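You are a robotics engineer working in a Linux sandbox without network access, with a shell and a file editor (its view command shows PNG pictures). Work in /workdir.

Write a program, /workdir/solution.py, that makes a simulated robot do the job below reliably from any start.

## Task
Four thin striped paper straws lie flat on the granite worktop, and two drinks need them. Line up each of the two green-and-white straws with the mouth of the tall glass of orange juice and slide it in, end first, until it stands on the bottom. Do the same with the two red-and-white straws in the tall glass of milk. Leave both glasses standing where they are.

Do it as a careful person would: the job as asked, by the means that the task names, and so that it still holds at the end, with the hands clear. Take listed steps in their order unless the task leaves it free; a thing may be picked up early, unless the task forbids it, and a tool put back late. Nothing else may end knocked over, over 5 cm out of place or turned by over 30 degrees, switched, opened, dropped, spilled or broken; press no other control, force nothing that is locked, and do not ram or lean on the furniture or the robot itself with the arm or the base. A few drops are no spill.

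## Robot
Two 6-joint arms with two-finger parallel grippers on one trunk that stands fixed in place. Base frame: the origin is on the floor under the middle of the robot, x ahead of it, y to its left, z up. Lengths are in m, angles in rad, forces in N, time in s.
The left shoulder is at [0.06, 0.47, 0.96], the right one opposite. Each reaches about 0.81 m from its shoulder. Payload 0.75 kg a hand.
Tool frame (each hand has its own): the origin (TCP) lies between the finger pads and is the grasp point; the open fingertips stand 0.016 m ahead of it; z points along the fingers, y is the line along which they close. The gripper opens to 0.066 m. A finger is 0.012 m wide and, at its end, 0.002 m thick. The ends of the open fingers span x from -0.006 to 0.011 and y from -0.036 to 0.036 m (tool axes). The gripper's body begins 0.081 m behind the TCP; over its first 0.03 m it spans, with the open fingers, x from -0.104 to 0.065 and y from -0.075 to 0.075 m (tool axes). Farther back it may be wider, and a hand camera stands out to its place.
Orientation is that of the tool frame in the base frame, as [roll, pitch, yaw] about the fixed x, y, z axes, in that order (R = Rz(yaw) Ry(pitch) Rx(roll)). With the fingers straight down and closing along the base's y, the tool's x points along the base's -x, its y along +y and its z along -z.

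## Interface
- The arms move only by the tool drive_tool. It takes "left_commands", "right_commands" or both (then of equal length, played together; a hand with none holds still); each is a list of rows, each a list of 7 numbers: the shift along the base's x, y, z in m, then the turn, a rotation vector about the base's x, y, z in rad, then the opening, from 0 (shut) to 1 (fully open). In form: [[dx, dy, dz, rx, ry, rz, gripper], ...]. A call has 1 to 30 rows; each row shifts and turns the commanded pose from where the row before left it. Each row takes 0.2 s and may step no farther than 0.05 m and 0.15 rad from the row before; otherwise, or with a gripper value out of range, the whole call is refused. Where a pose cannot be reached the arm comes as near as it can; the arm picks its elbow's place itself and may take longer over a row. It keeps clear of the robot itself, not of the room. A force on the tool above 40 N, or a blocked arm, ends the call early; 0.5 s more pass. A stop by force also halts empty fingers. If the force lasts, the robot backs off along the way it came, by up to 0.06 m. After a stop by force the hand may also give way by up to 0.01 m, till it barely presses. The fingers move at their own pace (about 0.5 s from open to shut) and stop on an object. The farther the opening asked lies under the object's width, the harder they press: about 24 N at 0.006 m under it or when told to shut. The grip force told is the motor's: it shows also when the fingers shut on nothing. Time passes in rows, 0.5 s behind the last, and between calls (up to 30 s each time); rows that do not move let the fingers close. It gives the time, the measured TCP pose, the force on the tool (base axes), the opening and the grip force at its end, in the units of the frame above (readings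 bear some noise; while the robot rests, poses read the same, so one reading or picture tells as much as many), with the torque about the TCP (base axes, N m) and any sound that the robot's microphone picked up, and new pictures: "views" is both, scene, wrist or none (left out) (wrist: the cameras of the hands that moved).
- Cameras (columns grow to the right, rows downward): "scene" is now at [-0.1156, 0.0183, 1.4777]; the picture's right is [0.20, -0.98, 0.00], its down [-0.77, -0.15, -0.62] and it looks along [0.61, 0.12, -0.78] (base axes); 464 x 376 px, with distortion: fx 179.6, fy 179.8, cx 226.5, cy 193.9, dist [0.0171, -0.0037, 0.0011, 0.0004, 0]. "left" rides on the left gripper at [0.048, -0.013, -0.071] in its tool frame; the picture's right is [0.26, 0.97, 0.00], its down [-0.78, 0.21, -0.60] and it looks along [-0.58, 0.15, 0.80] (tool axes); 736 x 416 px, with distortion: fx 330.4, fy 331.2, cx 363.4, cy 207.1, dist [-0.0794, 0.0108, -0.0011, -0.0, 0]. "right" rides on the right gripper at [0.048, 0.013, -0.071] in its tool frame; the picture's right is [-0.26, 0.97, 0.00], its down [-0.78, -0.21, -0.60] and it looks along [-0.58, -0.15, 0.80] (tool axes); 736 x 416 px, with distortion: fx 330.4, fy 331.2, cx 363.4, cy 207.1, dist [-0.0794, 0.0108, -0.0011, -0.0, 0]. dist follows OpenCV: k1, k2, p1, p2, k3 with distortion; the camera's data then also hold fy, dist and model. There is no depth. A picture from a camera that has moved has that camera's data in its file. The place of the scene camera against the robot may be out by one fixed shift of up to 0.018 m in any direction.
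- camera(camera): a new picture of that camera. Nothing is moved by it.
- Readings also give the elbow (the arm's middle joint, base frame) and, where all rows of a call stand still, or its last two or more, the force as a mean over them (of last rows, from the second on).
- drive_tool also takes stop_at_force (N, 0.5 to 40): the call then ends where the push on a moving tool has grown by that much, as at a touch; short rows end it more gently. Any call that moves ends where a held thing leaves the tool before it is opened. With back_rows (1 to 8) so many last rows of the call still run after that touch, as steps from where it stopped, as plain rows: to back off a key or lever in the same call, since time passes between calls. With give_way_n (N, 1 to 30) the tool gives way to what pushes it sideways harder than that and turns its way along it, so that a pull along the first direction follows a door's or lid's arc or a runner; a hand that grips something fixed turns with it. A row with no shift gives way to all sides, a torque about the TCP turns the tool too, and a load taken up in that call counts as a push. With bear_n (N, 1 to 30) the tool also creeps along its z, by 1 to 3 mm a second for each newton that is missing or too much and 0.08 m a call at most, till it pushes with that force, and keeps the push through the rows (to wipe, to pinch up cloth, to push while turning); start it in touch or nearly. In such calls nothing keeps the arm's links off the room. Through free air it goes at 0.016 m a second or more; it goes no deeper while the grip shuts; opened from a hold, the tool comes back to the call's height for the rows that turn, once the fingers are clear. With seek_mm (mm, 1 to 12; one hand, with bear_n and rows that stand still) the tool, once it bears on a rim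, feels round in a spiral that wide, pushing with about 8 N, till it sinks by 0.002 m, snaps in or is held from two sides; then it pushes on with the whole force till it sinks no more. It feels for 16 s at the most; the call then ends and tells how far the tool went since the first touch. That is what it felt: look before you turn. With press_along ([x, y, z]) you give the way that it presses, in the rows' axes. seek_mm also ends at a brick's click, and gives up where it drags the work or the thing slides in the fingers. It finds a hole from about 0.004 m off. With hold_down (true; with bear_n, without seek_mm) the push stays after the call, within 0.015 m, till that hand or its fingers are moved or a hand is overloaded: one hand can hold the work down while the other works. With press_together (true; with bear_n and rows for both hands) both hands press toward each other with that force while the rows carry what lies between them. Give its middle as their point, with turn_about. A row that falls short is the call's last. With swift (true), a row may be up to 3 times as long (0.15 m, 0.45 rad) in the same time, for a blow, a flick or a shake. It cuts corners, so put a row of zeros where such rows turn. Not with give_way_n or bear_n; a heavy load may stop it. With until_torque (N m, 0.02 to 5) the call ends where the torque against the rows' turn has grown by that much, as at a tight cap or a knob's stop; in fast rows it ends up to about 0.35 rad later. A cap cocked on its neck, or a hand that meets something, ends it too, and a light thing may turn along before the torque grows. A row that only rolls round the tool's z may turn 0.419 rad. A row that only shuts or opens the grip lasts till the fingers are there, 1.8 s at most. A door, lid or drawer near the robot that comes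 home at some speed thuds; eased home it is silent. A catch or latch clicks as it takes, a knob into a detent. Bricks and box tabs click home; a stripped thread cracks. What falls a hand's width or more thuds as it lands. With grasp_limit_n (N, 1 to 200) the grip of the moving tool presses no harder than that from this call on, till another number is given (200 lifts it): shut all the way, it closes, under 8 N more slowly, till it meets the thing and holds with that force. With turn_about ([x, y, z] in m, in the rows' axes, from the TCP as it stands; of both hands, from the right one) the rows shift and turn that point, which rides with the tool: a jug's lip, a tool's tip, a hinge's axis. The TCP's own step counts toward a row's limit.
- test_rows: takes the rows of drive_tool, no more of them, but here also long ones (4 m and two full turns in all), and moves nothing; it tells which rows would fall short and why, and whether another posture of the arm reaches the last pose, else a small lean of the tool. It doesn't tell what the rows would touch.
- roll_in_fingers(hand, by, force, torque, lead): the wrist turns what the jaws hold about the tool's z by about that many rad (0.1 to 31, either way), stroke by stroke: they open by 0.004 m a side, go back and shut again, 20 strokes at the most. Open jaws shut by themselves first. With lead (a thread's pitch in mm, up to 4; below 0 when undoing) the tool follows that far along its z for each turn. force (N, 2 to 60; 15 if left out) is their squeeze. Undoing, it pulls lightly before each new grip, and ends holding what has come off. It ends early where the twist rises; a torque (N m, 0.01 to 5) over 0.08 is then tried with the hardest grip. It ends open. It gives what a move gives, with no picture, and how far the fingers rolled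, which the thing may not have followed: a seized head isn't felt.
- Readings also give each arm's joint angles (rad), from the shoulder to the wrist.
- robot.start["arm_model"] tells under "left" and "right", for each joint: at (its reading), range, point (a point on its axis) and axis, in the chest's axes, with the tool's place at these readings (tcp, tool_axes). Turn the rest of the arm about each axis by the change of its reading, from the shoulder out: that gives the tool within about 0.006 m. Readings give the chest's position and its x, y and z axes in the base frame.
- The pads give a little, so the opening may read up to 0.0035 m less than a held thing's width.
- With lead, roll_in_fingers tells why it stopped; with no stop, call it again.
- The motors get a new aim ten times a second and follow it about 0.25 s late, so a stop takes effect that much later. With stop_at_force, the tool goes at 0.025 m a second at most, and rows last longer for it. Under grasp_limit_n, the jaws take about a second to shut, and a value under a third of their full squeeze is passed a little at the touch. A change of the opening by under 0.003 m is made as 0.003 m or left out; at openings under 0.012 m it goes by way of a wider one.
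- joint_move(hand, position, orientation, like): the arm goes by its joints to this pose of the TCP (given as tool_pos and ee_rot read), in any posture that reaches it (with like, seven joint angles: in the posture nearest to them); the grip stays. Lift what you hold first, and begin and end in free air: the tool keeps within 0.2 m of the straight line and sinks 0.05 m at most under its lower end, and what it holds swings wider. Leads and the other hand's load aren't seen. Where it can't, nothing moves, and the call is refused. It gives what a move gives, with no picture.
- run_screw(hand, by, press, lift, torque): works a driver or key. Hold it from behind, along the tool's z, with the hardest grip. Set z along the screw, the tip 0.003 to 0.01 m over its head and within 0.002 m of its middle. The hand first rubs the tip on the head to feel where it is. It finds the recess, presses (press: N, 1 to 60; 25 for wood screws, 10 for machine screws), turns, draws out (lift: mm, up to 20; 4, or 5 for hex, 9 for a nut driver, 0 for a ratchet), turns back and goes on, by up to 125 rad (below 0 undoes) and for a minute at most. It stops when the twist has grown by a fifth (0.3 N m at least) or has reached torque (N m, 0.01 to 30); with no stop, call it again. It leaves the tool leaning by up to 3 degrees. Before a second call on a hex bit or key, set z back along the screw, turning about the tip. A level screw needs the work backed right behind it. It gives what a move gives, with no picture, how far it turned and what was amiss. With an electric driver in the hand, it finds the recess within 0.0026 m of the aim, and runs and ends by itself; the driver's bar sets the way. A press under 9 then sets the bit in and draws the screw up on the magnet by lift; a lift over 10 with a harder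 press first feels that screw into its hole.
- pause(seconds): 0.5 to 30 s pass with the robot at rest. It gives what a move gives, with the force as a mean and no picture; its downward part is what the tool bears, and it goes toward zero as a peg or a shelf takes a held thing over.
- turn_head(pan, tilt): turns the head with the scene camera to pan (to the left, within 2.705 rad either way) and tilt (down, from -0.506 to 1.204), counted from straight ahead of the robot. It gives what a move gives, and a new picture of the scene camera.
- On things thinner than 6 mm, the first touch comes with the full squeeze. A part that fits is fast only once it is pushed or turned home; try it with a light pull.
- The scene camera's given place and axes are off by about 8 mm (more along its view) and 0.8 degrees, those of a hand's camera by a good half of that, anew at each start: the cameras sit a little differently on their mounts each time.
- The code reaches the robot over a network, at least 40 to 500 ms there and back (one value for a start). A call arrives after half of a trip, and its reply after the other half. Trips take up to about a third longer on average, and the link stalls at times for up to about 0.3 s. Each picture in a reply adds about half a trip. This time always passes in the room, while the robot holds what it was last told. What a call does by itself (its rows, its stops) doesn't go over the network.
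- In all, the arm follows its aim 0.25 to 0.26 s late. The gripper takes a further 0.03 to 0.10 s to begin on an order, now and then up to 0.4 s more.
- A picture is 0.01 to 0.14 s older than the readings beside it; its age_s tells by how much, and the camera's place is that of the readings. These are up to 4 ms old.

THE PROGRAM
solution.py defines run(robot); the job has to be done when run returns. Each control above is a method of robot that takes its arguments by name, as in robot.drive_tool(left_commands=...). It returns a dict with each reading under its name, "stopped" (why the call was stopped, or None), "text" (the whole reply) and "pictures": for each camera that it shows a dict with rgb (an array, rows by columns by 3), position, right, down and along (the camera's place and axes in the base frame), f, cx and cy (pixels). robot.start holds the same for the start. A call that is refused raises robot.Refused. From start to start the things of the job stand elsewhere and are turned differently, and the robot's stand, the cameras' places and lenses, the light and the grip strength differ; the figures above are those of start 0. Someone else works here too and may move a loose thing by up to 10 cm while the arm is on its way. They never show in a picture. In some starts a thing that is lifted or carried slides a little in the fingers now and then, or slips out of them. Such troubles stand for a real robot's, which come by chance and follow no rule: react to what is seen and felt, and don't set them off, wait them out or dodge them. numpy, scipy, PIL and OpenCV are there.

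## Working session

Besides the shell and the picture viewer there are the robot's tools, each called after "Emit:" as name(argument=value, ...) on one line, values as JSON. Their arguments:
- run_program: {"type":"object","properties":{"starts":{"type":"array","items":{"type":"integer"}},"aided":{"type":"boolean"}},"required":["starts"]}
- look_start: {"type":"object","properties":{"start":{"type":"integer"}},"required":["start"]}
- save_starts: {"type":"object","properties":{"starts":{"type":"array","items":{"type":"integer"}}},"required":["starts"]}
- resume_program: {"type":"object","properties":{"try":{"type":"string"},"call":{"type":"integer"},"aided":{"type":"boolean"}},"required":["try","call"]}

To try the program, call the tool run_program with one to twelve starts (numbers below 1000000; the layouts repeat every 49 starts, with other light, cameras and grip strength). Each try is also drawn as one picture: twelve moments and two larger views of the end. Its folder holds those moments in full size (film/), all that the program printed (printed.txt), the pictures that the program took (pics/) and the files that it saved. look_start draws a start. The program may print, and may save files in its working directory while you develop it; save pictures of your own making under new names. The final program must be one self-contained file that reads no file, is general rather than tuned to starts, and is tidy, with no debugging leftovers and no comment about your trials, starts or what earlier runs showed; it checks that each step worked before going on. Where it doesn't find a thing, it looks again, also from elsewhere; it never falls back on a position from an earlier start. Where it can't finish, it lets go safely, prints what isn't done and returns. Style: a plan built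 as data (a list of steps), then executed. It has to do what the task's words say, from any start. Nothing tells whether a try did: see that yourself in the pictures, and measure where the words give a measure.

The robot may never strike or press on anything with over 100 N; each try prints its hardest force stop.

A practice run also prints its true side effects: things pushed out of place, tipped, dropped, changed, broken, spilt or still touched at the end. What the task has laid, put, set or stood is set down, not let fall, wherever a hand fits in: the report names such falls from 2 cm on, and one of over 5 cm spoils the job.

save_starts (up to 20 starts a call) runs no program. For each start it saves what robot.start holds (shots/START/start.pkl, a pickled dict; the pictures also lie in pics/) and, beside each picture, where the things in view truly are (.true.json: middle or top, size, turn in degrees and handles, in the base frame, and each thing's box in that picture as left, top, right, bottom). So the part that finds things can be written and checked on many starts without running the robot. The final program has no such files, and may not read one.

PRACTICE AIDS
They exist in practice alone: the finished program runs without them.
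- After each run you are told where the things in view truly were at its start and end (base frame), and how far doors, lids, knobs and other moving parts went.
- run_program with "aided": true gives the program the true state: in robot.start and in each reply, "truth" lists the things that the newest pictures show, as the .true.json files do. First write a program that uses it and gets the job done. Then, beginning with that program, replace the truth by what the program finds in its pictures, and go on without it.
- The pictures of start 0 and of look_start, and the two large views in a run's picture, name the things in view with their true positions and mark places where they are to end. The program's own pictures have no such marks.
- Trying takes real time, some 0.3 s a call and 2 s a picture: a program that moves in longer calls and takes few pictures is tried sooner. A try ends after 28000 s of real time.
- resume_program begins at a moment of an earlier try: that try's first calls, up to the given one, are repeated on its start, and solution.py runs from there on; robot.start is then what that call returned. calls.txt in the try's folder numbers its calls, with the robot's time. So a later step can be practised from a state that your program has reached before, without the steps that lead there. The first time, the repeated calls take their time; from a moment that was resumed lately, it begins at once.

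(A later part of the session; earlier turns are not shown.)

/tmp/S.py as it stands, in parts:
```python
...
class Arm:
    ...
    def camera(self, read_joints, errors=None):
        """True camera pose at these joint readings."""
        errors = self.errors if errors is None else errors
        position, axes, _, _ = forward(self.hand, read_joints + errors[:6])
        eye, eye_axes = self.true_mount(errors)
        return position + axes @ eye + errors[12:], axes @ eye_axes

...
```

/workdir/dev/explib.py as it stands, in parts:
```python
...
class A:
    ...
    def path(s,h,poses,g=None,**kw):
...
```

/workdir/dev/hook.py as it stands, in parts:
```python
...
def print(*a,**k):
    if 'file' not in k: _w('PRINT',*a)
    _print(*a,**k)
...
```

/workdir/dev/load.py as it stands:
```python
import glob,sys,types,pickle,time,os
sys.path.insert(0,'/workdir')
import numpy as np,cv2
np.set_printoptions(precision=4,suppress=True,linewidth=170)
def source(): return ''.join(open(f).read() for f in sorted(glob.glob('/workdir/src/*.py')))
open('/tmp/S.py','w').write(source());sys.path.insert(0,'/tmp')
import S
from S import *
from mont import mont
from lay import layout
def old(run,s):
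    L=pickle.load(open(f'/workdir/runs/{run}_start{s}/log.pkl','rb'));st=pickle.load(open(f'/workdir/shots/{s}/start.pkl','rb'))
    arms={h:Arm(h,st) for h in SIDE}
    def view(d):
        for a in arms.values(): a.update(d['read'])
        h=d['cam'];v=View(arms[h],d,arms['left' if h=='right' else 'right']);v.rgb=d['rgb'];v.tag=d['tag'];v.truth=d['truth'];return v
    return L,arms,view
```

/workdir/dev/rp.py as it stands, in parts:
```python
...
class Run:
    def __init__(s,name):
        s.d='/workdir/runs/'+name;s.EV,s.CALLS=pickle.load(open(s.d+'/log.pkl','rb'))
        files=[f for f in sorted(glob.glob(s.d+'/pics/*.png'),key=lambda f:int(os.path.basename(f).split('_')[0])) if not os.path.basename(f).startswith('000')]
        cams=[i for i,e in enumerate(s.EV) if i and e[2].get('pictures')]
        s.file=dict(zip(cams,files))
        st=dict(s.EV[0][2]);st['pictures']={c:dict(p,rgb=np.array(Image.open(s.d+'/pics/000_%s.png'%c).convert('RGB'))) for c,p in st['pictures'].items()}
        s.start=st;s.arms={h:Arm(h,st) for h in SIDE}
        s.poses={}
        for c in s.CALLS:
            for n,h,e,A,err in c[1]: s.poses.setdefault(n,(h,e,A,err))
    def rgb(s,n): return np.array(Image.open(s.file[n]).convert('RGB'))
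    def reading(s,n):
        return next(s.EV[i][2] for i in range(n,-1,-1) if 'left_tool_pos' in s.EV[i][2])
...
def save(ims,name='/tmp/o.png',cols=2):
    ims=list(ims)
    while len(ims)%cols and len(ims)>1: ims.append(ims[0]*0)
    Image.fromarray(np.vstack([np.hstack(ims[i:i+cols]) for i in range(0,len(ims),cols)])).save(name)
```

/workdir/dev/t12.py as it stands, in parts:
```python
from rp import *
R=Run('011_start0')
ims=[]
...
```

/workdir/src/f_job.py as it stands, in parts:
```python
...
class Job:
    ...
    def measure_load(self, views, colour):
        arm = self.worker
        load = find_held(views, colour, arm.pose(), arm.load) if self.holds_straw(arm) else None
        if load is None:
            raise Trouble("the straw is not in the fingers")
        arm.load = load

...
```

```bash
cd /workdir; cat > solution.py <<'EOF'
def run(robot):
    robot.camera(camera="right")
EOF
grep -n -A22 "#158 PIC" runs/011_start5/dev.txt | grep -v TRUE | cut -c1-200; grep -n -A22 "#148 PIC\|#147 PIC\|#149 PIC" runs/011_start18/dev.txt | grep -v TRUE | cut -c1-200
```

```text
361: 249.2    #158 PIC right ties 6 off [ 0.3 -0.7 -0.1] [-0.08 -0.07 -0.11]
365- 250.5    #159 r p [ 0.3213 -0.0535  0.9506] lag [-0.1 -3.9  9.3] [ 1.1  0.4 -0.1] op 0.0269  q [1.01 0.49 1.24 0.   1.4  0.46]
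366- 250.5         miss [3.2 3.2 4.6] [ 0.6 -0.3  0.1]
367- 251.3    #160 r p [ 0.319  -0.0556  0.9441] lag [ 0.7 -2.9  7.4] [1.1 0.3 0. ] op 0.0269  q [ 1.01  0.49  1.26 -0.    1.39  0.46]
368- 251.3         miss [ 0.8  1.  -1.9] [-0.  -0.1  0.1]
369- 252.2    #161 r p [ 0.3174 -0.0566  0.9282] lag [-0.1 -2.9  8.6] [1.1 0.1 0.1] op 0.0269  q [ 1.01  0.49  1.3  -0.    1.34  0.46]
370- 252.2         miss [-0.8  0.   1.2] [-0.  -0.1  0.1]
371- 252.2 FEEL_DOWN []
372- 253.1    #162 r p [ 0.3171 -0.0566  0.922 ] lag [-1.2 -2.8  6.4] [ 0.8  0.2 -0.2] op 0.0269  q [ 1.01  0.5   1.31 -0.    1.33  0.47]
373- 253.1         miss [-1.1 -0.  -2.2] [-0.3  0.  -0.3]
374- 253.9    #163 r p [ 0.317  -0.0551  0.9192] lag [-2.4 -1.3  7.6] [ 0.8  0.3 -0.1] op 0.0269  q [1.01 0.51 1.31 0.   1.32 0.46]
375- 253.9         miss [-1.2  1.5  1.2] [0.1 0.2 0.1]
376- 254.8    #164 r p [ 0.317  -0.0561  0.9158] lag [-3.6 -0.8  8.3] [0.9 0.4 0.3] op 0.0269  q [1.01 0.51 1.32 0.   1.31 0.46]
377- 254.8         miss [-1.3  0.5  0.6] [0.1 0.1 0.4]
378- 255.6    #165 r p [ 0.317  -0.056   0.9158] lag [-4.8 -0.2 12.3] [1.  0.6 0.7] op 0.0269  q [1.01 0.51 1.32 0.   1.31 0.46]
379- 255.6         miss [-1.3  0.6  4. ] [0.1 0.1 0.4]
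380- 256.4    #166 r p [ 0.317  -0.0562  0.9159] lag [-4.8 -0.4  5.5] [1.  0.6 0.4] op 0.0272  q [1.01 0.51 1.32 0.   1.31 0.46]
381- 256.4   touch at -0.00019628297014750995
382- 259.7    #167 r p [ 0.3173 -0.056   0.9158] lag [-4.5 -0.2  5.4] [0.9 0.6 0.2] op 0.0031  q [1.01 0.51 1.32 0.   1.31 0.47]
383- 260.7    #168 r p [ 0.3172 -0.0586  0.9644] lag [ -4.6  -2.7 -15.8] [-1.3  1.9  0.3] op 0.0031 foot [0.4662 0.0319 0.9441] q [ 1.01  0.5   1.17 -0.    1.52  0.46]
341: 282.8    #149 PIC right ties 8 off [0.7 0.4 0.6] [-0.04  0.    0.06]
345- 284.8    #150 r p [ 0.3251 -0.2037  0.9483] lag [ 0.9 -0.8 10.8] [0.6 1.6 0.2] op 0.0274  q [ 0.79  0.11  1.81 -0.    1.22 -0.67]
346- 284.8         miss [-0.7  1.   2.3] [-0.1 -0.1  0.2]
347- 286.0    #151 r p [ 0.3244 -0.2045  0.9265] lag [-0.5 -0.6 10.3] [0.6 1.5 0.4] op 0.0274  q [ 0.79  0.13  1.85 -0.    1.15 -0.67]
348- 286.0         miss [-1.4  0.2 -0.5] [-0.1 -0.1  0.2]
349- 286.0 FEEL_DOWN []
350- 287.2    #152 r p [ 0.325  -0.205   0.9219] lag [-1.4 -0.9  9.7] [0.4 1.1 0.4] op 0.0274  q [ 0.79  0.14  1.86 -0.01  1.14 -0.66]
351- 287.2         miss [-0.7 -0.4 -0.6] [-0.2 -0.4  0. ]
352- 288.3    #153 r p [ 0.3265 -0.205   0.9179] lag [-0.7 -1.2  9.7] [0.2 0.9 0.1] op 0.0274  q [ 0.78  0.15  1.86 -0.01  1.13 -0.66]
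353- 288.3         miss [ 0.7 -0.3  0. ] [-0.1 -0.3 -0.4]
354- 289.4    #154 r p [ 0.3265 -0.205   0.9156] lag [ 0.  -1.6 11.4] [0.5 1.  0.1] op 0.0272  q [ 0.78  0.15  1.87  0.01  1.12 -0.68]
355- 289.4         miss [ 0.7 -0.3  1.7] [0.3 0.1 0.1]
356- 290.5    #155 r p [ 0.327  -0.2049  0.9155] lag [ 1.3 -1.8 15.3] [0.9 1.  0.1] op 0.0266  q [ 0.78  0.15  1.87  0.01  1.12 -0.68]
357- 290.5         miss [ 1.2 -0.2  3.9] [ 0.4  0.  -0.1]
358- 291.8    #156 r p [ 0.3265 -0.2049  0.9156] lag [ 0.8 -1.8  8.8] [0.8 1.  0.1] op 0.0272  q [ 0.78  0.15  1.87  0.    1.12 -0.67]
359- 291.8   touch at -0.0005391711459435955
360- 295.7    #157 r p [ 0.3263 -0.2049  0.9155] lag [ 0.6 -1.8  8.7] [ 0.6  0.9 -0.1] op 0.0053  q [ 0.78  0.15  1.87  0.    1.12 -0.67]
361- 297.5    #158 r p [ 0.3238 -0.2067  0.9702] lag [-1.9 -3.6 -6.9] [-1.1  2.6 -0.1] op 0.0028 foot [ 0.3448 -0.0335  0.9517] q [ 0.78  0.11  1.74 -0.    1.34 -0.67]
362- 297.5         miss [ -2.8  -2.3 -21.2] [-1.7  1.7 -0.1]
363- 297.5    #159 PIC right ties 4 off [0.9 0.3 0.1] [ 0.01 -0.02  0.07]
```

Emit:
resume_program(try="011_start5", call=166)

```text
start 5: the program ran to its end; ended at 257 s after 1 calls; force stops 0; side effects: none; picture: runs/015_start5/film.png
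truly, at the start (base frame, m): paper straw middle [0.511, 0.3, 0.903], turned 88.0 degrees; glass top [0.634, 0.137, 0.914], turned -105.0 degrees; paper straw middle [0.38, 0.285, 0.903], turned -152.0 degrees; paper straw middle [0.342, -0.131, 0.903], turned 14.0 degrees; glass top [0.582, -0.053, 0.914], turned -103.0 degrees; paper straw middle [0.387, -0.017, 0.903], turned -149.0 degrees; tall glass middle [0.582, -0.053, 0.975], turned -103.0 degrees; top island storage unit drawer middle [0.502, -0.02, 0.78], slid to 0.0 (shut 0.0, open 0.475); tall glass middle [0.634, 0.137, 0.975], turned -105.0 degrees; dial middle [0.61, -0.23, 0.948], turned to 0.0 degrees (shut 0.0, open 355.0); kitchen timer middle [0.61, -0.23, 0.917], turned -80.0 degrees
truly, at the end (base frame, m): paper straw middle [0.643, 0.122, 1.011], turned 138.0 degrees; glass top [0.634, 0.137, 0.914], turned -105.0 degrees; paper straw middle [0.634, 0.123, 1.009], turned -92.0 degrees; paper straw middle [0.591, -0.038, 1.011], turned -127.0 degrees; glass top [0.582, -0.053, 0.914], turned -103.0 degrees; paper straw middle [0.387, -0.017, 0.903], turned -149.0 degrees; top island storage unit drawer middle [0.502, -0.02, 0.78], slid to 0.0 (shut 0.0, open 0.475); tall glass middle [0.582, -0.053, 0.975], turned -103.0 degrees; second island storage unit drawer middle [0.502, -0.02, 0.636], slid to 0.0 (shut 0.0, open 0.475); kitchen timer middle [0.61, -0.23, 0.917], turned -80.0 degrees; dial middle [0.61, -0.23, 0.948], turned to 0.0 degrees (shut 0.0, open 355.0); tall glass middle [0.634, 0.137, 0.975], turned -105.0 degrees
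truly, parts that move: top island storage unit drawer slides from 0 (shut) to 475 (open) mm: 0 at the start, 0 to 0 on the way, 0 at the end; dial turns from 0 (shut) to 355 (open) degrees: 0 at the start, 0 to 0 on the way, 0 at the end; second island storage unit drawer slides from 0 (shut) to 475 (open) mm: 0 at the start, 0 to 0 on the way, 0 at the end
```

```bash
cd /workdir; ls runs/015_start5/pics | tail -4; ls runs/015_start5/pics | wc -l; ls runs/014_start5/film
```

```text
197_right.json
197_right.png
2
00_0s.png
01_22s.png
02_48s.png
03_75s.png
04_92s.png
05_109s.png
06_134s.png
07_163s.png
08_205s.png
09_242s.png
10_283s.png
11_318s.png
```

View /workdir/runs/015_start5/pics/197_right.png

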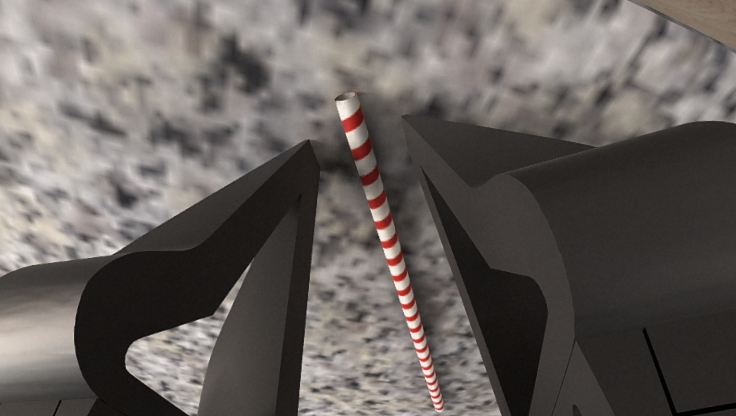

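```bash
cd /workdir; cat > solution.py <<'EOF'
def run(robot):
    h="right"
    def go(op,n=1,**k):
        r=robot.drive_tool(**{h+"_commands":[[0,0,0,0,0,0,op/0.066]]*n},**k)
        return "%.1f/%.1f@%.1f"%(r[h+"_opening"]*1e3,r[h+"_grasp_force"],r["t"])
    for k in range(16):
        print(go(0,grasp_limit_n=3),go(0,3),go(0,3),go(.026))
EOF
```

```text
(no output)
```

Emit:
resume_program(try="011_start5", call=166)

```text
start 5: the program ran to its end; ended at 353 s after 64 calls; force stops 0; side effects: straws straw4 broken; picture: runs/016_start5/film.png
truly, at the start (base frame, m): paper straw middle [0.511, 0.3, 0.903], turned 88.0 degrees; glass top [0.634, 0.137, 0.914], turned -105.0 degrees; paper straw middle [0.38, 0.285, 0.903], turned -152.0 degrees; paper straw middle [0.342, -0.131, 0.903], turned 14.0 degrees; glass top [0.582, -0.053, 0.914], turned -103.0 degrees; paper straw middle [0.387, -0.017, 0.903], turned -149.0 degrees; tall glass middle [0.582, -0.053, 0.975], turned -103.0 degrees; top island storage unit drawer middle [0.502, -0.02, 0.78], slid to 0.0 (shut 0.0, open 0.475); tall glass middle [0.634, 0.137, 0.975], turned -105.0 degrees; dial middle [0.61, -0.23, 0.948], turned to 0.0 degrees (shut 0.0, open 355.0); kitchen timer middle [0.61, -0.23, 0.917], turned -80.0 degrees
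truly, at the end (base frame, m): paper straw middle [0.643, 0.122, 1.011], turned 138.0 degrees; glass top [0.634, 0.137, 0.914], turned -105.0 degrees; paper straw middle [0.634, 0.123, 1.009], turned -92.0 degrees; paper straw middle [0.591, -0.038, 1.011], turned -127.0 degrees; glass top [0.582, -0.053, 0.914], turned -103.0 degrees; paper straw middle [0.39, -0.021, 0.903], turned -150.0 degrees; top island storage unit drawer middle [0.502, -0.02, 0.78], slid to 0.0 (shut 0.0, open 0.475); tall glass middle [0.582, -0.053, 0.975], turned -103.0 degrees; kitchen timer middle [0.61, -0.23, 0.917], turned -80.0 degrees; dial middle [0.61, -0.23, 0.948], turned to 0.0 degrees (shut 0.0, open 355.0); second island storage unit drawer middle [0.502, -0.02, 0.636], slid to 0.0 (shut 0.0, open 0.475); tall glass middle [0.634, 0.137, 0.975], turned -105.0 degrees
truly, parts that move: top island storage unit drawer slides from 0 (shut) to 475 (open) mm: 0 at the start, 0 to 0 on the way, 0 at the end; dial turns from 0 (shut) to 355 (open) degrees: 0 at the start, 0 to 0 on the way, 0 at the end; second island storage unit drawer slides from 0 (shut) to 475 (open) mm: 0 at the start, 0 to 0 on the way, 0 at the end
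5.1/4.8@259.2 5.1/5.4@260.4 5.1/4.6@261.6 25.8/0.1@262.7
3.4/5.3@265.4 3.4/4.7@266.6 3.4/5.8@267.9 25.8/0.1@268.9
3.4/3.6@271.5 3.4/3.8@272.7 3.4/4.0@273.9 25.8/0.0@275.0
3.4/5.3@277.5 3.4/5.6@278.8 3.4/5.4@280.0 25.5/0.0@281.0
2.7/5.4@283.8 2.7/5.7@285.0 2.7/5.5@286.2 25.2/0.2@287.2
2.4/5.6@289.8 2.7/3.4@291.1 2.7/4.0@292.3 25.2/0.0@293.3
2.7/5.0@296.1 2.7/5.7@297.3 2.7/5.4@298.5 24.8/0.1@299.6
1.4/32.6@301.6 2.0/5.8@302.8 2.0/6.0@304.0 25.8/0.0@305.3
2.0/5.6@307.8 2.4/5.4@309.1 2.4/4.9@310.3 25.8/0.0@311.3
1.7/20.6@313.4 1.7/20.5@314.6 1.7/21.2@315.8 25.2/0.0@316.9
2.0/5.5@319.6 2.4/4.1@320.8 2.4/3.6@322.1 25.8/0.1@323.4
1.7/19.5@325.6 1.7/18.9@326.8 1.7/19.2@328.0 25.2/0.1@329.1
2.0/5.5@332.0 2.4/4.4@333.2 2.4/3.6@334.4 25.8/0.1@335.5
1.7/19.9@337.8 1.7/20.2@339.0 1.7/20.3@340.2 25.8/0.1@341.2
1.7/18.8@343.3 1.7/18.6@344.5 1.7/18.6@345.7 25.5/0.0@346.8
2.4/3.8@349.5 2.4/4.0@350.7 2.4/3.5@352.0 25.8/0.1@353.0
```

```bash
cd /workdir; cat > solution.py <<'EOF'
def run(robot):
    h="right"
    def go(op,n=1,**k):
        r=robot.drive_tool(**{h+"_commands":[[0,0,0,0,0,0,op/0.066]]*n},**k)
        return "%.1f/%.1f@%.1f z%.4f"%(r[h+"_opening"]*1e3,r[h+"_grasp_force"],r["t"],r[h+"_tool_pos"][2])
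    for k in range(3):
        print(go(0,grasp_limit_n=3),go(0,3));robot.camera(camera=h);print(go(.026));robot.camera(camera=h)
EOF
```

```text
(no output)
```

Emit:
resume_program(try="011_start5", call=166, aided=true)

```text
start 5: the program ran to its end; ended at 272 s after 15 calls; force stops 0; side effects: straws straw4 broken; picture: runs/017_start5/film.png
truly, at the start (base frame, m): paper straw middle [0.511, 0.3, 0.903], turned 88.0 degrees; glass top [0.634, 0.137, 0.914], turned -105.0 degrees; paper straw middle [0.38, 0.285, 0.903], turned -152.0 degrees; paper straw middle [0.342, -0.131, 0.903], turned 14.0 degrees; glass top [0.582, -0.053, 0.914], turned -103.0 degrees; paper straw middle [0.387, -0.017, 0.903], turned -149.0 degrees; tall glass middle [0.582, -0.053, 0.975], turned -103.0 degrees; top island storage unit drawer middle [0.502, -0.02, 0.78], slid to 0.0 (shut 0.0, open 0.475); tall glass middle [0.634, 0.137, 0.975], turned -105.0 degrees; dial middle [0.61, -0.23, 0.948], turned to 0.0 degrees (shut 0.0, open 355.0); kitchen timer middle [0.61, -0.23, 0.917], turned -80.0 degrees
truly, at the end (base frame, m): paper straw middle [0.643, 0.122, 1.011], turned 138.0 degrees; glass top [0.634, 0.137, 0.914], turned -105.0 degrees; paper straw middle [0.634, 0.123, 1.009], turned -92.0 degrees; paper straw middle [0.591, -0.038, 1.011], turned -127.0 degrees; glass top [0.582, -0.053, 0.914], turned -103.0 degrees; paper straw middle [0.39, -0.021, 0.903], turned -150.0 degrees; top island storage unit drawer middle [0.502, -0.02, 0.78], slid to 0.0 (shut 0.0, open 0.475); tall glass middle [0.582, -0.053, 0.975], turned -103.0 degrees; kitchen timer middle [0.61, -0.23, 0.917], turned -80.0 degrees; dial middle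 [0.61, -0.23, 0.948], turned to 0.0 degrees (shut 0.0, open 355.0); second island storage unit drawer middle [0.502, -0.02, 0.636], slid to 0.0 (shut 0.0, open 0.475); tall glass middle [0.634, 0.137, 0.975], turned -105.0 degrees
truly, parts that move: top island storage unit drawer slides from 0 (shut) to 475 (open) mm: 0 at the start, 0 to 0 on the way, 0 at the end; dial turns from 0 (shut) to 355 (open) degrees: 0 at the start, 0 to 0 on the way, 0 at the end; second island storage unit drawer slides from 0 (shut) to 475 (open) mm: 0 at the start, 0 to 0 on the way, 0 at the end
5.1/4.8@259.2 z0.9165 5.1/5.4@260.4 z0.9165
25.8/0.0@261.6 z0.9170
3.4/5.6@264.6 z0.9168 3.4/4.6@265.8 z0.9168
25.8/0.2@267.0 z0.9167
3.1/5.6@269.7 z0.9166 3.1/5.7@270.9 z0.9166
25.8/0.0@272.2 z0.9168
```

```bash
cd /workdir; python -c "
import glob,cv2,numpy as np
f=sorted(glob.glob('runs/017*/pics/*.png'));print(f)
ims=[cv2.resize(cv2.imread(x)[60:260,260:460],None,fx=2.5,fy=2.5,interpolation=cv2.INTER_CUBIC) for x in f]
cv2.imwrite('/tmp/o.png',np.vstack([np.hstack(ims[0::2]),np.hstack(ims[1::2])]))"
```

```text
['runs/017_start5/pics/199_right.png', 'runs/017_start5/pics/201_right.png', 'runs/017_start5/pics/204_right.png', 'runs/017_start5/pics/206_right.png', 'runs/017_start5/pics/210_right.png', 'runs/017_start5/pics/212_right.png']
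```

View /tmp/o.png

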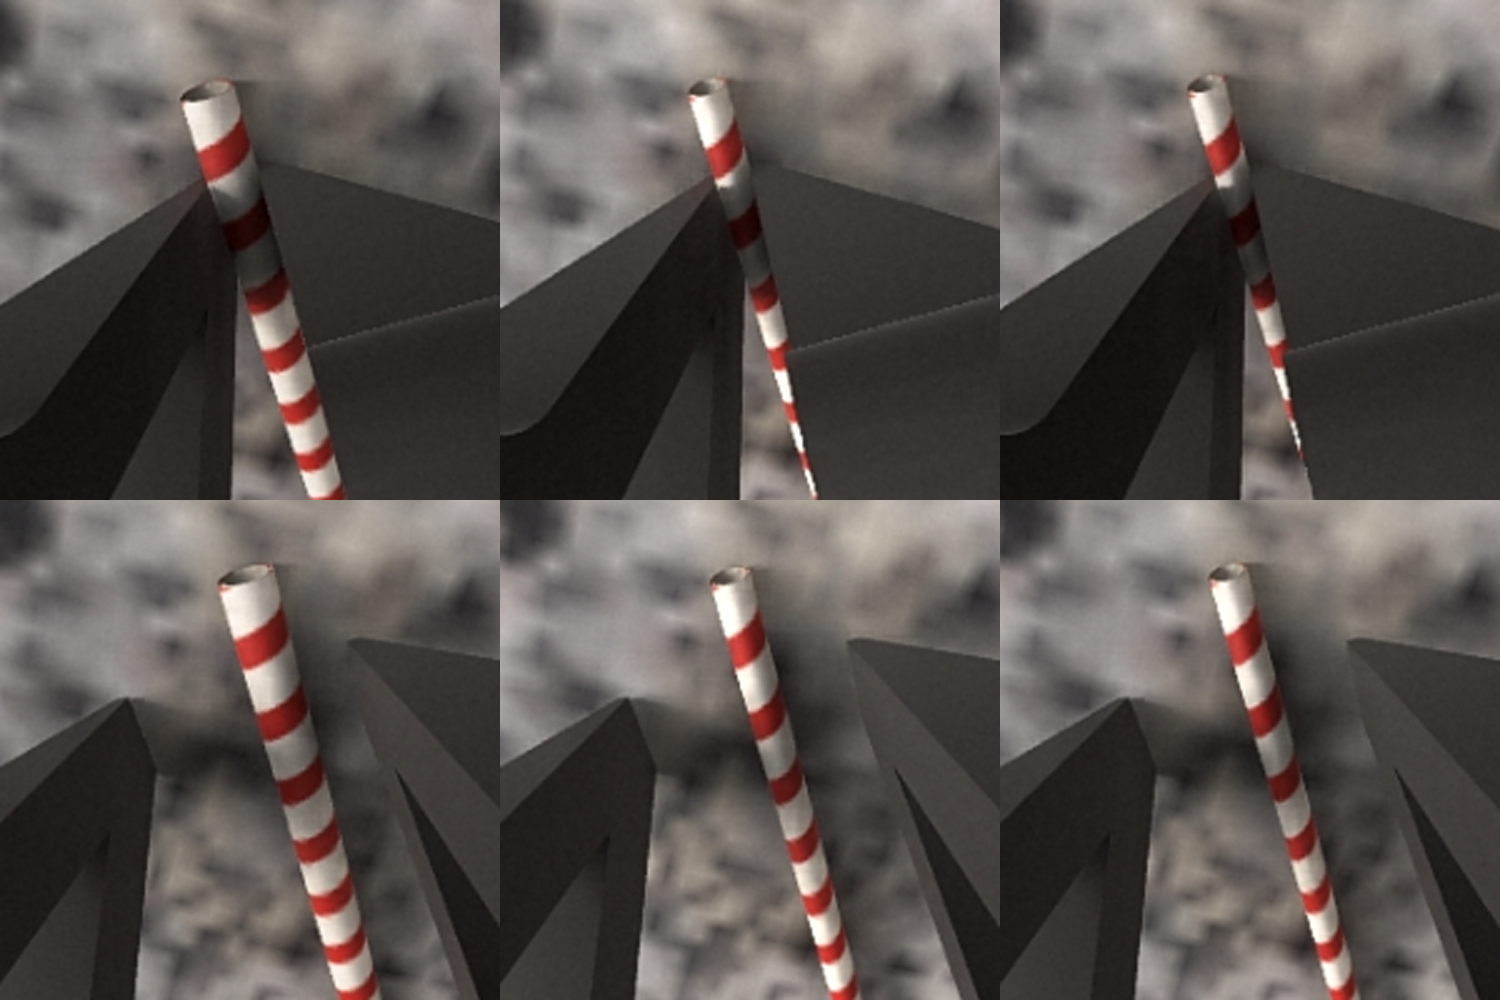

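```bash
cd /workdir; cat > solution.py <<'EOF'
def run(robot):
    h="right"
    def go(op,n=1,**k):
        r=robot.drive_tool(**{h+"_commands":[[0,0,0,0,0,0,op/0.066]]*n},**k)
        return "%.1f/%.1f"%(r[h+"_opening"]*1e3,r[h+"_grasp_force"])
    print(go(.016,grasp_limit_n=200))
    for op in (.006,.0055,.005,.0045,.004,.0035,.003):
        print(op,*["%s>%s"%(go(.0095),go(op)) for k in range(6)])
EOF
```

```text
(no output)
```

Emit:
resume_program(try="011_start5", call=166)

```text
start 5: the program ran to its end; ended at 358 s after 85 calls; force stops 0; side effects: straws straw4 broken; straws straw4 is still touched; picture: runs/018_start5/film.png
truly, at the start (base frame, m): paper straw middle [0.511, 0.3, 0.903], turned 88.0 degrees; glass top [0.634, 0.137, 0.914], turned -105.0 degrees; paper straw middle [0.38, 0.285, 0.903], turned -152.0 degrees; paper straw middle [0.342, -0.131, 0.903], turned 14.0 degrees; glass top [0.582, -0.053, 0.914], turned -103.0 degrees; paper straw middle [0.387, -0.017, 0.903], turned -149.0 degrees; tall glass middle [0.582, -0.053, 0.975], turned -103.0 degrees; top island storage unit drawer middle [0.502, -0.02, 0.78], slid to 0.0 (shut 0.0, open 0.475); tall glass middle [0.634, 0.137, 0.975], turned -105.0 degrees; dial middle [0.61, -0.23, 0.948], turned to 0.0 degrees (shut 0.0, open 355.0); kitchen timer middle [0.61, -0.23, 0.917], turned -80.0 degrees
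truly, at the end (base frame, m): paper straw middle [0.643, 0.122, 1.011], turned 138.0 degrees; glass top [0.634, 0.137, 0.914], turned -105.0 degrees; paper straw middle [0.634, 0.123, 1.009], turned -92.0 degrees; paper straw middle [0.591, -0.038, 1.011], turned -127.0 degrees; glass top [0.582, -0.053, 0.914], turned -103.0 degrees; paper straw middle [0.39, -0.022, 0.903], turned -150.0 degrees; top island storage unit drawer middle [0.502, -0.02, 0.78], slid to 0.0 (shut 0.0, open 0.475); tall glass middle [0.582, -0.053, 0.975], turned -103.0 degrees; kitchen timer middle [0.61, -0.23, 0.917], turned -80.0 degrees; dial middle [0.61, -0.23, 0.948], turned to 0.0 degrees (shut 0.0, open 355.0); second island storage unit drawer middle [0.502, -0.02, 0.636], slid to 0.0 (shut 0.0, open 0.475); tall glass middle [0.634, 0.137, 0.975], turned -105.0 degrees
truly, parts that move: top island storage unit drawer slides from 0 (shut) to 475 (open) mm: 0 at the start, 0 to 0 on the way, 0 at the end; dial turns from 0 (shut) to 355 (open) degrees: 0 at the start, 0 to 0 on the way, 0 at the end; second island storage unit drawer slides from 0 (shut) to 475 (open) mm: 0 at the start, 0 to 0 on the way, 0 at the end
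16.3/0.2
0.006 8.8/0.2>6.8/0.6 9.2/0.1>5.8/0.0 9.2/0.1>5.4/1.3 8.5/0.1>5.8/0.2 8.8/0.0>6.5/0.1 8.2/0.0>5.4/0.7
0.0055 8.5/0.0>5.4/0.0 8.5/0.0>5.4/0.0 8.8/0.0>5.8/0.0 9.5/0.0>5.4/0.0 8.5/0.1>5.4/0.4 8.5/0.1>5.4/0.0
0.005 8.8/0.0>5.1/2.7 9.9/0.1>5.4/2.5 8.2/0.0>5.4/1.4 8.2/0.1>5.4/0.9 8.2/0.1>5.4/1.1 8.5/0.0>5.8/0.0
0.0045 8.8/0.1>5.1/4.1 9.9/0.1>5.1/4.4 9.5/0.0>5.1/4.2 9.5/0.0>4.1/0.0 9.5/0.0>4.4/0.0 8.2/0.0>4.8/0.0
0.004 9.2/0.1>4.1/0.4 9.5/0.0>4.8/0.1 8.5/0.1>3.7/1.2 9.5/0.1>4.1/0.2 9.9/0.1>3.7/1.3 9.2/0.1>3.7/2.4
0.0035 9.2/0.1>3.7/3.3 9.2/0.1>3.7/1.6 9.2/0.1>3.7/0.8 9.9/0.1>3.7/1.8 9.2/0.2>3.7/4.0 9.2/0.0>3.7/0.3
0.003 9.5/0.1>3.7/2.9 9.2/0.0>3.7/3.5 8.8/0.0>3.7/4.6 8.8/0.1>3.7/3.6 8.8/0.0>3.7/0.0 8.8/0.0>3.4/3.1
```

```bash
cd /workdir; for r in 006 007 008 009; do echo == $r; head -c 1800 runs/${r}_start0/printed.txt; echo; tail -25 runs/${r}_start0/solution.py | cut -c1-200; done 2>&1 | head -190
```

```text
== 006
  q want [ 0.8911 -0.0896  1.2235 -0.0859  1.7191  0.2661] got [ 0.885 -0.058  1.19  -0.065  1.744  0.265]
  q want [-0.3538  0.0528  1.5195  0.      1.5693  0.5887] got [-0.347  0.08   1.506 -0.017  1.588  0.59 ]
 left t 4.1 p [0.4131 0.3384 1.0499] err mm [ 1.1 -1.6 -6.1] deg [-0.3  2.1  0.3] F [16.4, -5.7, 6.3] op 0.066 0.1 None
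Traceback (most recent call last):
  File "solution.py", line 66, in run
    a.joints(o,[.36,.03,1.14],rz(1.3)@ry(-.45)@DOWN);a.rep(o)
    ~~~~~~~~^^^^^^^^^^^^^^^^^^^^^^^^^^^^^^^^^^^^^^^^
  File "solution.py", line 46, in joints
    q1=min(c,key=pick or (lambda q:np.abs(q-q0).sum()))
ValueError: min() iterable argument is empty

DOWN=np.diag([-1.,1,-1])
def run(robot):
    a=A(robot);h='left';o='right'
    a.joints(o,[.3,-.2,1.2],rz(.6)@ry(-.3)@DOWN)
    R=rz(np.radians(-54))@DOWN;g=np.array([.412,.340,.916])
    a.joints(h,g+[0,0,.14],R);a.rep(h);a.shot(h,'look')
    a.joints(o,[.36,.03,1.14],rz(1.3)@ry(-.45)@DOWN);a.rep(o)
    a.line(h,g+[0,0,.03],g=.45);a.rep(h);a.shot(h,'hover');a.shot(o,'hover')
    e=g+[0,0,.03]-a.pose(h)[0];a.line(h,a.cmd[h][0]+[e[0],e[1],0]);a.rep(h)
    a.line(h,a.cmd[h][0]+[0,0,-.015],step=.005);a.rep(h)
    for i in range(10):
        a.line(h,a.cmd[h][0]+[0,0,-.003],hold=2);a.rep(h,'z cmd %.4f'%a.cmd[h][0][2])
    a.shot(h,'down');a.shot(o,'down')
    a.line(h,a.cmd[h][0],g=0.,hold=6,grasp_limit_n=6);a.rep(h,'shut');a.shot(h,'shut')
    a.line(h,a.cmd[h][0]+[0,0,.05],step=.01);a.rep(h,'lift');a.shot(h,'lift');a.shot(o,'lift')
    a.line(h,[.412,.34,1.15]);a.rep(h)
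    a.joints(o,[.4,-.05,1.2],rz(.85)@ry(-.35)@DOWN);a.rep(o)
    RI=rz(-.8)@ry(-1.57)@rz(np.pi)@DOWN;G=np.array([.612,.198,0])
    a.joints(h,G+[0,0,1.26],RI);a.rep(h);a.shot(h,'above');a.shot(o,'above');a.shot('scene','above')
    a.line(h,G+[0,0,1.17],step=.02);a.rep(h);a.shot(o,'half')
    a.line(h,G+[0,0,1.10],step=.02);a.rep(h);a.shot(o,'in')
    a.line(h,G+[0,0,1.088],step=.004);a.rep(h);a.shot(o,'in2');a.shot(h,'in2')
    a.line(h,a.cmd[h][0],g=0.35,hold=4);a.rep(h,'open');a.shot(o,'open')
    a.line(h,a.cmd[h][0]-RI[:,2]*.07,step=.02);a.rep(h,'back');a.shot(o,'back');a.shot(h,'back')
    a.save()
== 007
  q want [ 0.8911 -0.0896  1.2235 -0.0859  1.7191  0.2661] got [ 0.883 -0.061  1.196 -0.065  1.738  0.264]
  q want [-0.3538  0.0528  1.5195  0.      1.5693  0.5887] got [-0.347  0.084  1.503 -0.017  1.593  0.593]
 left t 4.1 p [0.4135 0.3388 1.0499] err mm [ 1.5 -1.2 -6.1] deg [-0.2  2.3  0.2] F [16.5, -5.7, 6.3] op 0.066 0.1 None
  q want [ 1.2415  0.2843  1.2429 -0.3819  0.7808 -1.0747] got [ 1.232  0.288  1.204 -0.335  0.838 -1.11 ]
 right t 8.3 p [0.3001 0.0665 1.1247] err mm [ 0.1 -3.5  4.7] deg [-1.   1.7 -0.1] F [0.6, -0.8, 5.1] op 0.066 0.1 None
 left t 9.6 p [0.4102 0.3411 0.9534] err mm [-1.8  1.1  7.4] deg [-0.8  0.4  0.2] F [1.4, -1.5, 6.3] op 0.03 0.0 None
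 left t 11.1 p [0.4098 0.3411 0.9497] err mm [-4.   2.2  3.7] deg [-0.8  0.7  0.2] F [-7.6, 3.9, 0.5] op 0.03 0.1 None
 left t 12.6 p [0.4127 0.34   0.9373] err mm [-1.1  1.1  6.3] deg [-0.8  0.4  0.2] F [1.7, -0.7, 6.8] op 0.03 0.0 None
z cmd 0.9280 left t 13.9 p [0.4124 0.3401 0.9341] err mm [-1.4  1.2  6.1] deg [-0.8  0.4  0.2] F [2.2, -0.7, 5.7] op 0.03 0.0 None
z cmd 0.9250 left t 15.2 p [0.4127 0.3399 0.9308] err mm [-1.1  1.   5.8] deg [-0.8  0.4  0.2] F [2.3, -0.5, 5.0] op 0.03 0.1 None
z cmd 0.9220 left t 16.5 p [0.4119 0.3401 0.927 ] err mm [-1.9  1.2  5. ] deg [-0.8  0.6  0.2] F [-2.3, 0.3, 4.3] op 0.03 0.1 None
z cmd 0.9190 left t 17.8 p [0.4124 0.3401 0.9258] err mm [-1.4  1.2  6.8] deg [-0.8  0.4  0.2] F [2.4, -1.0, 6.8] op 0.03 0.0 None
z cmd 0.9160 left t 19.1 p [0.4128 0.3399 0.9214] err mm [-1.   1.   5.4] deg [-0.8  0.4  0.1] F [2.7, -0.8, 6.0] op 0.03 0.0 None
z cmd 0.9130 left t 20.4 p [0.4127 0.3399 0.9188] err mm [-1.1  1.   5.8] deg [-0.8  0.4  0.1] F [2.9, -1.6, 6.6] op 0.03 0.0 None
z cmd 0.9100 left t 21.7 p [0.4132 0.34   0.9166] err mm [-0.6  1.1  6.6] deg [-0.8  0.4  0.1] F 
DOWN=np.diag([-1.,1,-1])
def run(robot):
    a=A(robot);h='left';o='right'
    a.joints(o,[.3,-.2,1.2],rz(.6)@ry(-.3)@DOWN)
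    R=rz(np.radians(-54))@DOWN;g=np.array([.412,.340,.916])
    a.joints(h,g+[0,0,.14],R);a.rep(h);a.shot(h,'look')
    a.joints(o,[.30,.07,1.12],rz(.9)@ry(-.9)@rz(1.57)@DOWN);a.rep(o)
    a.line(h,g+[0,0,.03],g=.45);a.rep(h);a.shot(h,'hover');a.shot(o,'hover')
    e=g+[0,0,.03]-a.pose(h)[0];a.line(h,a.cmd[h][0]+[e[0],e[1],0]);a.rep(h)
    a.line(h,a.cmd[h][0]+[0,0,-.015],step=.005);a.rep(h)
    for i in range(10):
        a.line(h,a.cmd[h][0]+[0,0,-.003],hold=2);a.rep(h,'z cmd %.4f'%a.cmd[h][0][2])
    a.shot(h,'down');a.shot(o,'down')
    a.line(h,a.cmd[h][0],g=0.,hold=6,grasp_limit_n=6);a.rep(h,'shut');a.shot(h,'shut')
    a.line(h,a.cmd[h][0]+[0,0,.05],step=.01);a.rep(h,'lift');a.shot(h,'lift');a.shot(o,'lift')
    a.line(h,[.412,.34,1.15]);a.rep(h)
    a.joints(o,[.42,-.02,1.22],rz(.7)@ry(-1.1)@rz(1.57)@DOWN);a.rep(o)
    RI=rz(-.8)@ry(-1.57)@rz(np.pi)@DOWN;G=np.array([.612,.198,0])
    a.joints(h,G+[0,0,1.26],RI);a.rep(h);a.shot(h,'above');a.shot(o,'above');a.shot('scene','above')
    a.line(h,G+[0,0,1.17],step=.02);a.rep(h);a.shot(o,'half')
    a.line(h,G+[0,0,1.10],step=.02);a.rep(h);a.shot(o,'in')
    a.line(h,G+[0,0,1.088],step=.004);a.rep(h);a.shot(o,'in2');a.shot(h,'in2')
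    a.line(h,a.cmd[h][0],g=0.35,hold=4);a.rep(h,'open');a.shot(o,'open')
    a.line(h,a.cmd[h][0]-RI[:,2]*.07,step=.02);a.rep(h,'back');a.shot(o,'back');a.shot(h,'back')
    a.save()
== 008
  q want [ 0.8911 -0.0896  1.2235 -0.0859  1.7191  0.2661] got [ 0.885 -0.058  1.19  -0.065  1.744  0.265]
  q want [-0.3538  0.0528  1.5195  0.      1.5693  0.5887] got [-0.347  0.08   1.506 -0.017  1.588  0.59 ]
 left t 4.1 p [0.4131 0.3384 1.0499] err mm [ 1.1 -1.6 -6.1] deg [-0.3  2.1  0.3] F [16.4, -5.7, 6.3] op 0.066 0.1 None
  q want [ 0.9167  0.155   1.2025 -0.0937  0.6872 -1.4672] got [ 0.908  0.169  1.161 -0.063  0.761 -1.491]
 right t 8.1 p [ 0.42   -0.0232  1.2191] err mm [ 0.  -3.2 -0.9] deg [-1.6  2.2  0.1] F [-10.3, -13.8, -9.8] op 0.066 0.0 None
 left t 9.4 p [0.4102 0.3407 0.9439] err mm [-1.8  0.7  7.9] deg [-0.9  0.7 -0.2] F [2.6, -1.7, 6.0] op 0.026 0.1 None
 left t 12.1 p [0.4114 0.3408 0.9167] err mm [-0.6  0.8 12.7] deg [-1.   0.4 -0.3] F [2.3, -1.0, 22.5] op 0.0268 1.6 None
 left t 13.6 p [0.4106 0.3406 0.9168] err mm [-1.4  0.6  4.8] deg [-1.1  0.6 -0.3] F [-6.5, 2.0, 1.2] op 0.0259 0.1 None
shut left t 16.4 p [0.4103 0.3408 0.9166] err mm [-1.7  0.8  4.6] deg [-0.9  0.6 -0.1] F [0.9, -0.5, 5.1] op 0.0042 8.0 None
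t: 16.4
left_tool_pos: [0.4103, 0.3408, 0.9166]
left_ee_rot: [-3.124, 0.007, 2.197]
left_contact_force: [0.9, -0.5, 5.1]
left_mean force: [0.1, -0.2, 5.09]
left_wrist_torque: [0.02, 0.17, 0.0]
left_opening: 0.0042
left_grasp_force: 8.0
left_joint angles: [0.344, 0.154, 0.0, 1.871, 0.019, 1.124, -0.609]
left_elbow: [0.1579, 0.435, 1.2471]
right_tool_pos: [0.4203, -0.022, 1.2208]
right_ee_rot: [-2.082, 0.009, -0.715]
right_contact_force: [-5.1, -7.8, -3.6]
right_mean force: [-6.09, -8.89, -4.52]
right_wrist_torque: [-0.17, 0.28, 0.01]
right_opening: 0.066
right_grasp_force: 0.0
right_joint angles: [0.909, 0.171, 0.0, 1.154, -0.065, 0.759, -1.491]
right_elbow: [0.1268, -0.383, 1.245]
left joints allow a turn about the tool's z of: [2.443,
    def save(s): pickle.dump(s.log,open('log.pkl','wb'))
DOWN=np.diag([-1.,1,-1])
def run(robot):
    a=A(robot);h='left';o='right'
    a.joints(o,[.3,-.2,1.2],rz(.6)@ry(-.3)@DOWN)
    R=rz(np.radians(-54))@DOWN;g=np.array([.412,.340,.916])
    a.joints(h,g+[0,0,.14],R);a.rep(h)
    a.joints(o,[.42,-.02,1.22],rz(.85)@ry(-1.1)@rz(1.57)@DOWN);a.rep(o)
    a.line(h,g+[0,0,.02],g=.4);a.rep(h)
    a.line(h,g+[0,0,-.012],step=.004,hold=1);a.rep(h)
    a.line(h,g+[0,0,-.004],step=.004,hold=1);a.rep(h)
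    a.line(h,a.cmd[h][0],g=0.,hold=1,grasp_limit_n=8);a.rep(h,'shut');print(a.last['text']);a.shot(h,'shut')
    a.line(h,a.cmd[h][0]+[0,0,.05],step=.01);a.rep(h,'lift');a.shot(h,'lift')
    a.line(h,[.412,.34,1.15]);a.rep(h)
    RI=rz(-.8)@ry(-1.57)@rz(np.pi)@DOWN;G=np.array([.612,.198,0])
    a.joints(h,G+[0,0,1.26],RI);a.rep(h);a.shot(h,'above');a.shot(o,'above');a.shot('scene','above')
    a.line(h,G+[0,0,1.17],step=.02);a.rep(h);a.shot(o,'half')
    a.line(h,G+[0,0,1.10],step=.02);a.rep(h);a.shot(o,'in')
    a.line(h,G+[0,0,1.085],step=.004);a.rep(h);a.shot(o,'in2');a.shot(h,'in2')
    for f in (12,16,24,200):
        a.line(h,a.cmd[h][0],hold=5,grasp_limit_n=f);a.rep(h,str(f))
    a.shot(h,'hard')
    a.line(h,a.cmd[h][0],g=0.35,hold=4);a.rep(h,'open');a.shot(o,'open')
    a.line(h,a.cmd[h][0]-RI[:,2]*.07+[0,0,.02],step=.02);a.rep(h,'back');a.shot(o,'back');a.shot(h,'back')
    a.save()
== 009
  q want [ 0.8911 -0.0896  1.2235 -0.0859  1.7191  0.2661] got [ 0.883 -0.058  1.19  -0.065  1.744  0.262]
  q want [-0.3538  0.0528  1.5195  0.      1.5693  0.5887] got [-0.347  0.08   1.506 -0.017  1.588  0.59 ]
 left t 4.1 p [0.4131 0.3384 1.0499] err mm [ 1.1 -1.6 -6.1] deg [-0.3  2.1  0.3] F [16.4, -5.7, 6.3] op 0.066 0.1 None
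  q want [ 0.9167  0.155   1.2025 -0.0937  0.6872 -1.4672] got [ 0.909  0.169  1.159 -0.065  0.761 -1.491]
 right t 8.1 p [ 0.4197 -0.0226  1.2198] err mm [-0.3 -2.6 -0.2] deg [-1.6  2.   0.2] F [-8.0, -9.6, -5.9] op 0.066 0.0 None
 left t 9.4 p [0.4102 0.3407 0.9435] err mm [-1.8  0.7  7.5] deg [-0.9  0.7 -0.2] F [2.6, -1.7, 5.9] op 0.026 0.1 None
 left t 12.1 p [0.4113 0.3409 0.9165] err mm [-0.7  0.9 12.5] deg [-1.   0.2 -0.2] F [3.6, -1.4, 20.6] op 0.0266 1.3 None
 left t 13.6 p [0.4105 0.3406 0.9168] err mm [-1.5  0.6  4.8] deg [-1.1  0.6 -0.2] F [-8.9, 2.8, 0.4] op 0.0258 0.1 None
shut left t 16.6 p [0.4099 0.3409 0.9165] err mm [-2.1  0.9  4.5] deg [-0.9  0.7 -0.1] F [-1.0, -0.8, 6.9] op 0.0049 7.9 None
lift left t 18.9 p [0.4079 0.3414 0.9517] err mm [ -4.1   1.4 -10.3] deg [-0.3  2.5 -0.3] F [0.4, -0.8, -8.9] op 0.0049 7.5 None
 left t 20.8 p [0.41   0.3416 1.1505] err mm [-2.   1.6  0.5] deg [-0.9  0.8 -0.2] F [-15.0, 4.7, -11.6] op 0.0047 7.6 None
  q want [-0.3019  0.255   1.2328 -1.4179  0.5045 -1.7446] got [-0.309  0.258  1.213 -1.33   0.503 -1.82 ]
 left t 28.7 p [0.6117 0.1953 1.2598] err mm [-0.3 -2.7 -0.2] deg [1.4 0.7 0.1] F [-4.5, 1.6, 1.1] op 0.0047 7.3 None
 left t 31.3 p [0.6115 0.1971 1.1737] err mm [-0.5 -0.9  3.7] deg [1.1 0.6 0.7] F [1.5, -2.1, 6.8] op 0.0047 6.9 None
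 left t 32.8 p [0.6122 0.1975 1.1035] err mm [ 0.2 -0.5  3.5] deg [1.2 0.7 0.6] F [2.1, -1.8, 6.4] op 0.0048 7.6 None
 left t 34.9 p [0.6108 0.1973 1.
    def save(s): pickle.dump(s.log,open('log.pkl','wb'))
DOWN=np.diag([-1.,1,-1])
def run(robot):
    a=A(robot);h='left';o='right'
    a.joints(o,[.3,-.2,1.2],rz(.6)@ry(-.3)@DOWN)
    R=rz(np.radians(-54))@DOWN;g=np.array([.412,.340,.916])
    a.joints(h,g+[0,0,.14],R);a.rep(h)
    a.joints(o,[.42,-.02,1.22],rz(.85)@ry(-1.1)@rz(1.57)@DOWN);a.rep(o)
    a.line(h,g+[0,0,.02],g=.4);a.rep(h)
    a.line(h,g+[0,0,-.012],step=.004,hold=1);a.rep(h)
    a.line(h,g+[0,0,-.004],step=.004,hold=1);a.rep(h)
    a.line(h,a.cmd[h][0],g=0.,hold=1,grasp_limit_n=8);a.rep(h,'shut');a.shot(h,'shut')
    a.line(h,a.cmd[h][0]+[0,0,.05],step=.01);a.rep(h,'lift');a.shot(h,'lift')
    a.line(h,[.412,.34,1.15]);a.rep(h)
    RI=rz(-.8)@ry(-1.57)@rz(np.pi)@DOWN;G=np.array([.612,.198,0])
    a.joints(h,G+[0,0,1.26],RI);a.rep(h);a.shot(h,'above');a.shot(o,'above');a.shot('scene','above')
    a.line(h,G+[0,0,1.17],step=.02);a.rep(h);pass
    a.line(h,G+[0,0,1.10],step=.02);a.rep(h);pass
    a.line(h,G+[0,0,1.075],step=.004);a.rep(h);a.shot(o,'in2');a.shot(h,'in2')
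    for f in (8,):
        a.line(h,a.cmd[h][0],hold=5,grasp_limit_n=f);a.rep(h,str(f))
    pass
    a.line(h,a.cmd[h][0],g=0.35,hold=4);a.rep(h,'open');pass
    a.line(h,a.cmd[h][0]-RI[:,2]*.07+[0,0,.02],step=.02);a.rep(h,'back');a.shot(o,'back');a.shot(h,'back')
    print([t for t in a.log[2]['truth'] if 'straw' in t['name']]);a.save()
```

```bash
cd /workdir; grep -E "^(shut|lift|12|16|24|200|8) " runs/00[789]_start0/printed.txt | sed 's/p \[.*op/op/' | cut -c1-120
python - <<'EOF'
import glob,cv2,numpy as np,sys
sys.path.insert(0,'dev')
from rp import *
ims=[]
for name,ns in (('011_start0',(40,86)),('011_start5',(42,84,126,169)),('011_start18',None)):
    R=Run(name)
    ns=[c[1][0][0] for c in R.CALLS if c[0]=='find_held' and len(c[1])==1]
    for n in ns:
        h=list(R.EV[n][2]['pictures'])[0];im=cv2.resize(R.rgb(n)[80:240,300:420],None,fx=2,fy=2,interpolation=cv2.INTER_CUBIC)
        cv2.putText(im,'%s %.1f'%(name[9:],R.reading(n)[h+'_opening']*1e3),(5,20),0,.7,(255,255,0),2);ims.append(im)
save(ims,cols=6)
EOF
```

```text
runs/007_start0/printed.txt:shut left t 33.1 op 0.0246 3.9 None
runs/007_start0/printed.txt:lift left t 35.3 op 0.0 10.0 None
runs/008_start0/printed.txt:shut left t 16.4 op 0.0042 8.0 None
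runs/008_start0/printed.txt:lift left t 18.6 op 0.0042 7.2 None
runs/008_start0/printed.txt:12 left t 37.0 op 0.004 12.0 None
runs/008_start0/printed.txt:16 left t 38.9 op 0.0038 14.1 None
runs/008_start0/printed.txt:24 left t 40.8 op 0.0024 23.6 None
runs/008_start0/printed.txt:200 left t 42.7 op 0.0024 23.7 None
runs/009_start0/printed.txt:shut left t 16.6 op 0.0049 7.9 None
runs/009_start0/printed.txt:lift left t 18.9 op 0.0049 7.5 None
runs/009_start0/printed.txt:8 left t 37.4 op 0.0048 7.9 None
```

View /tmp/o.png

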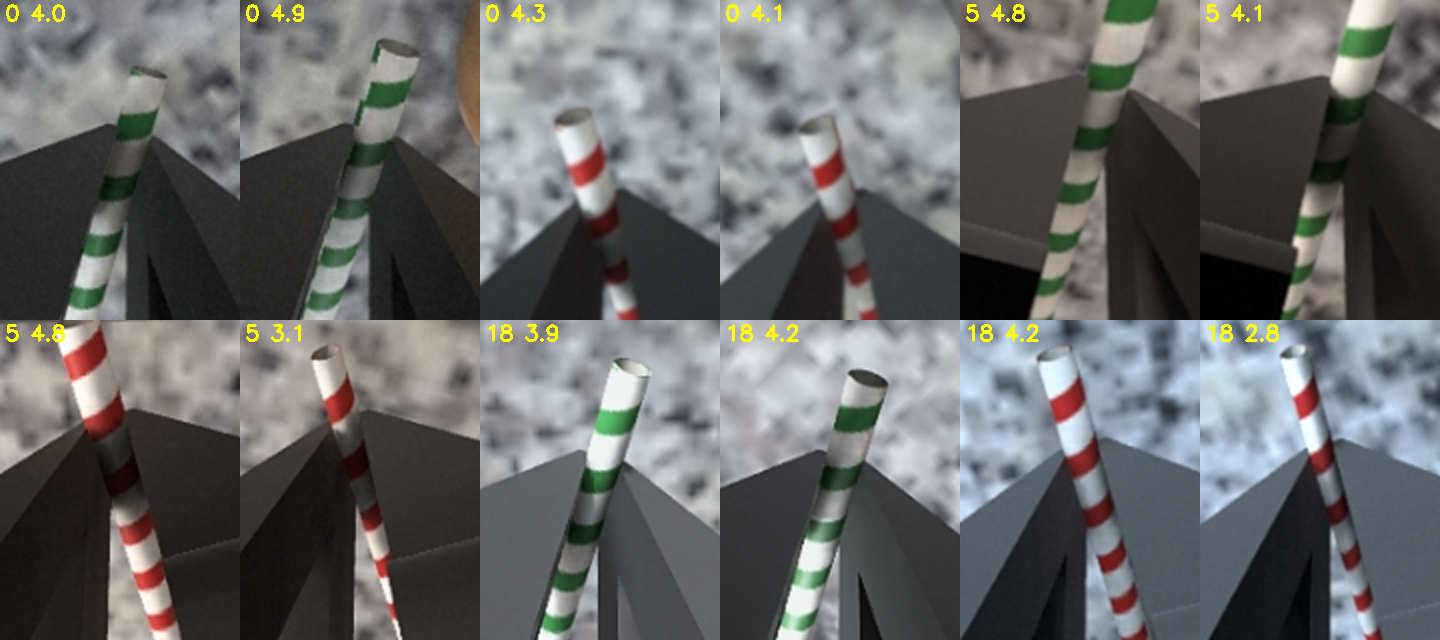

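```bash
cd /workdir; cat > solution.py <<'EOF'
def run(robot):
    h="right"
    def go(op,n=1,**k):
        r=robot.drive_tool(**{h+"_commands":[[0,0,0,0,0,0,op/0.066]]*n},**k)
        return "%.1f/%.1f"%(r[h+"_opening"]*1e3,r[h+"_grasp_force"])
    print(go(.016,grasp_limit_n=200))
    for op,n in ((.0052,4),(.0048,4),(.0044,4),(.004,3)):
        for j in range(n):
            print(op,*[(go(op+.0031),go(op))[1] for k in range(10)])
EOF
```

```text
(no output)
```

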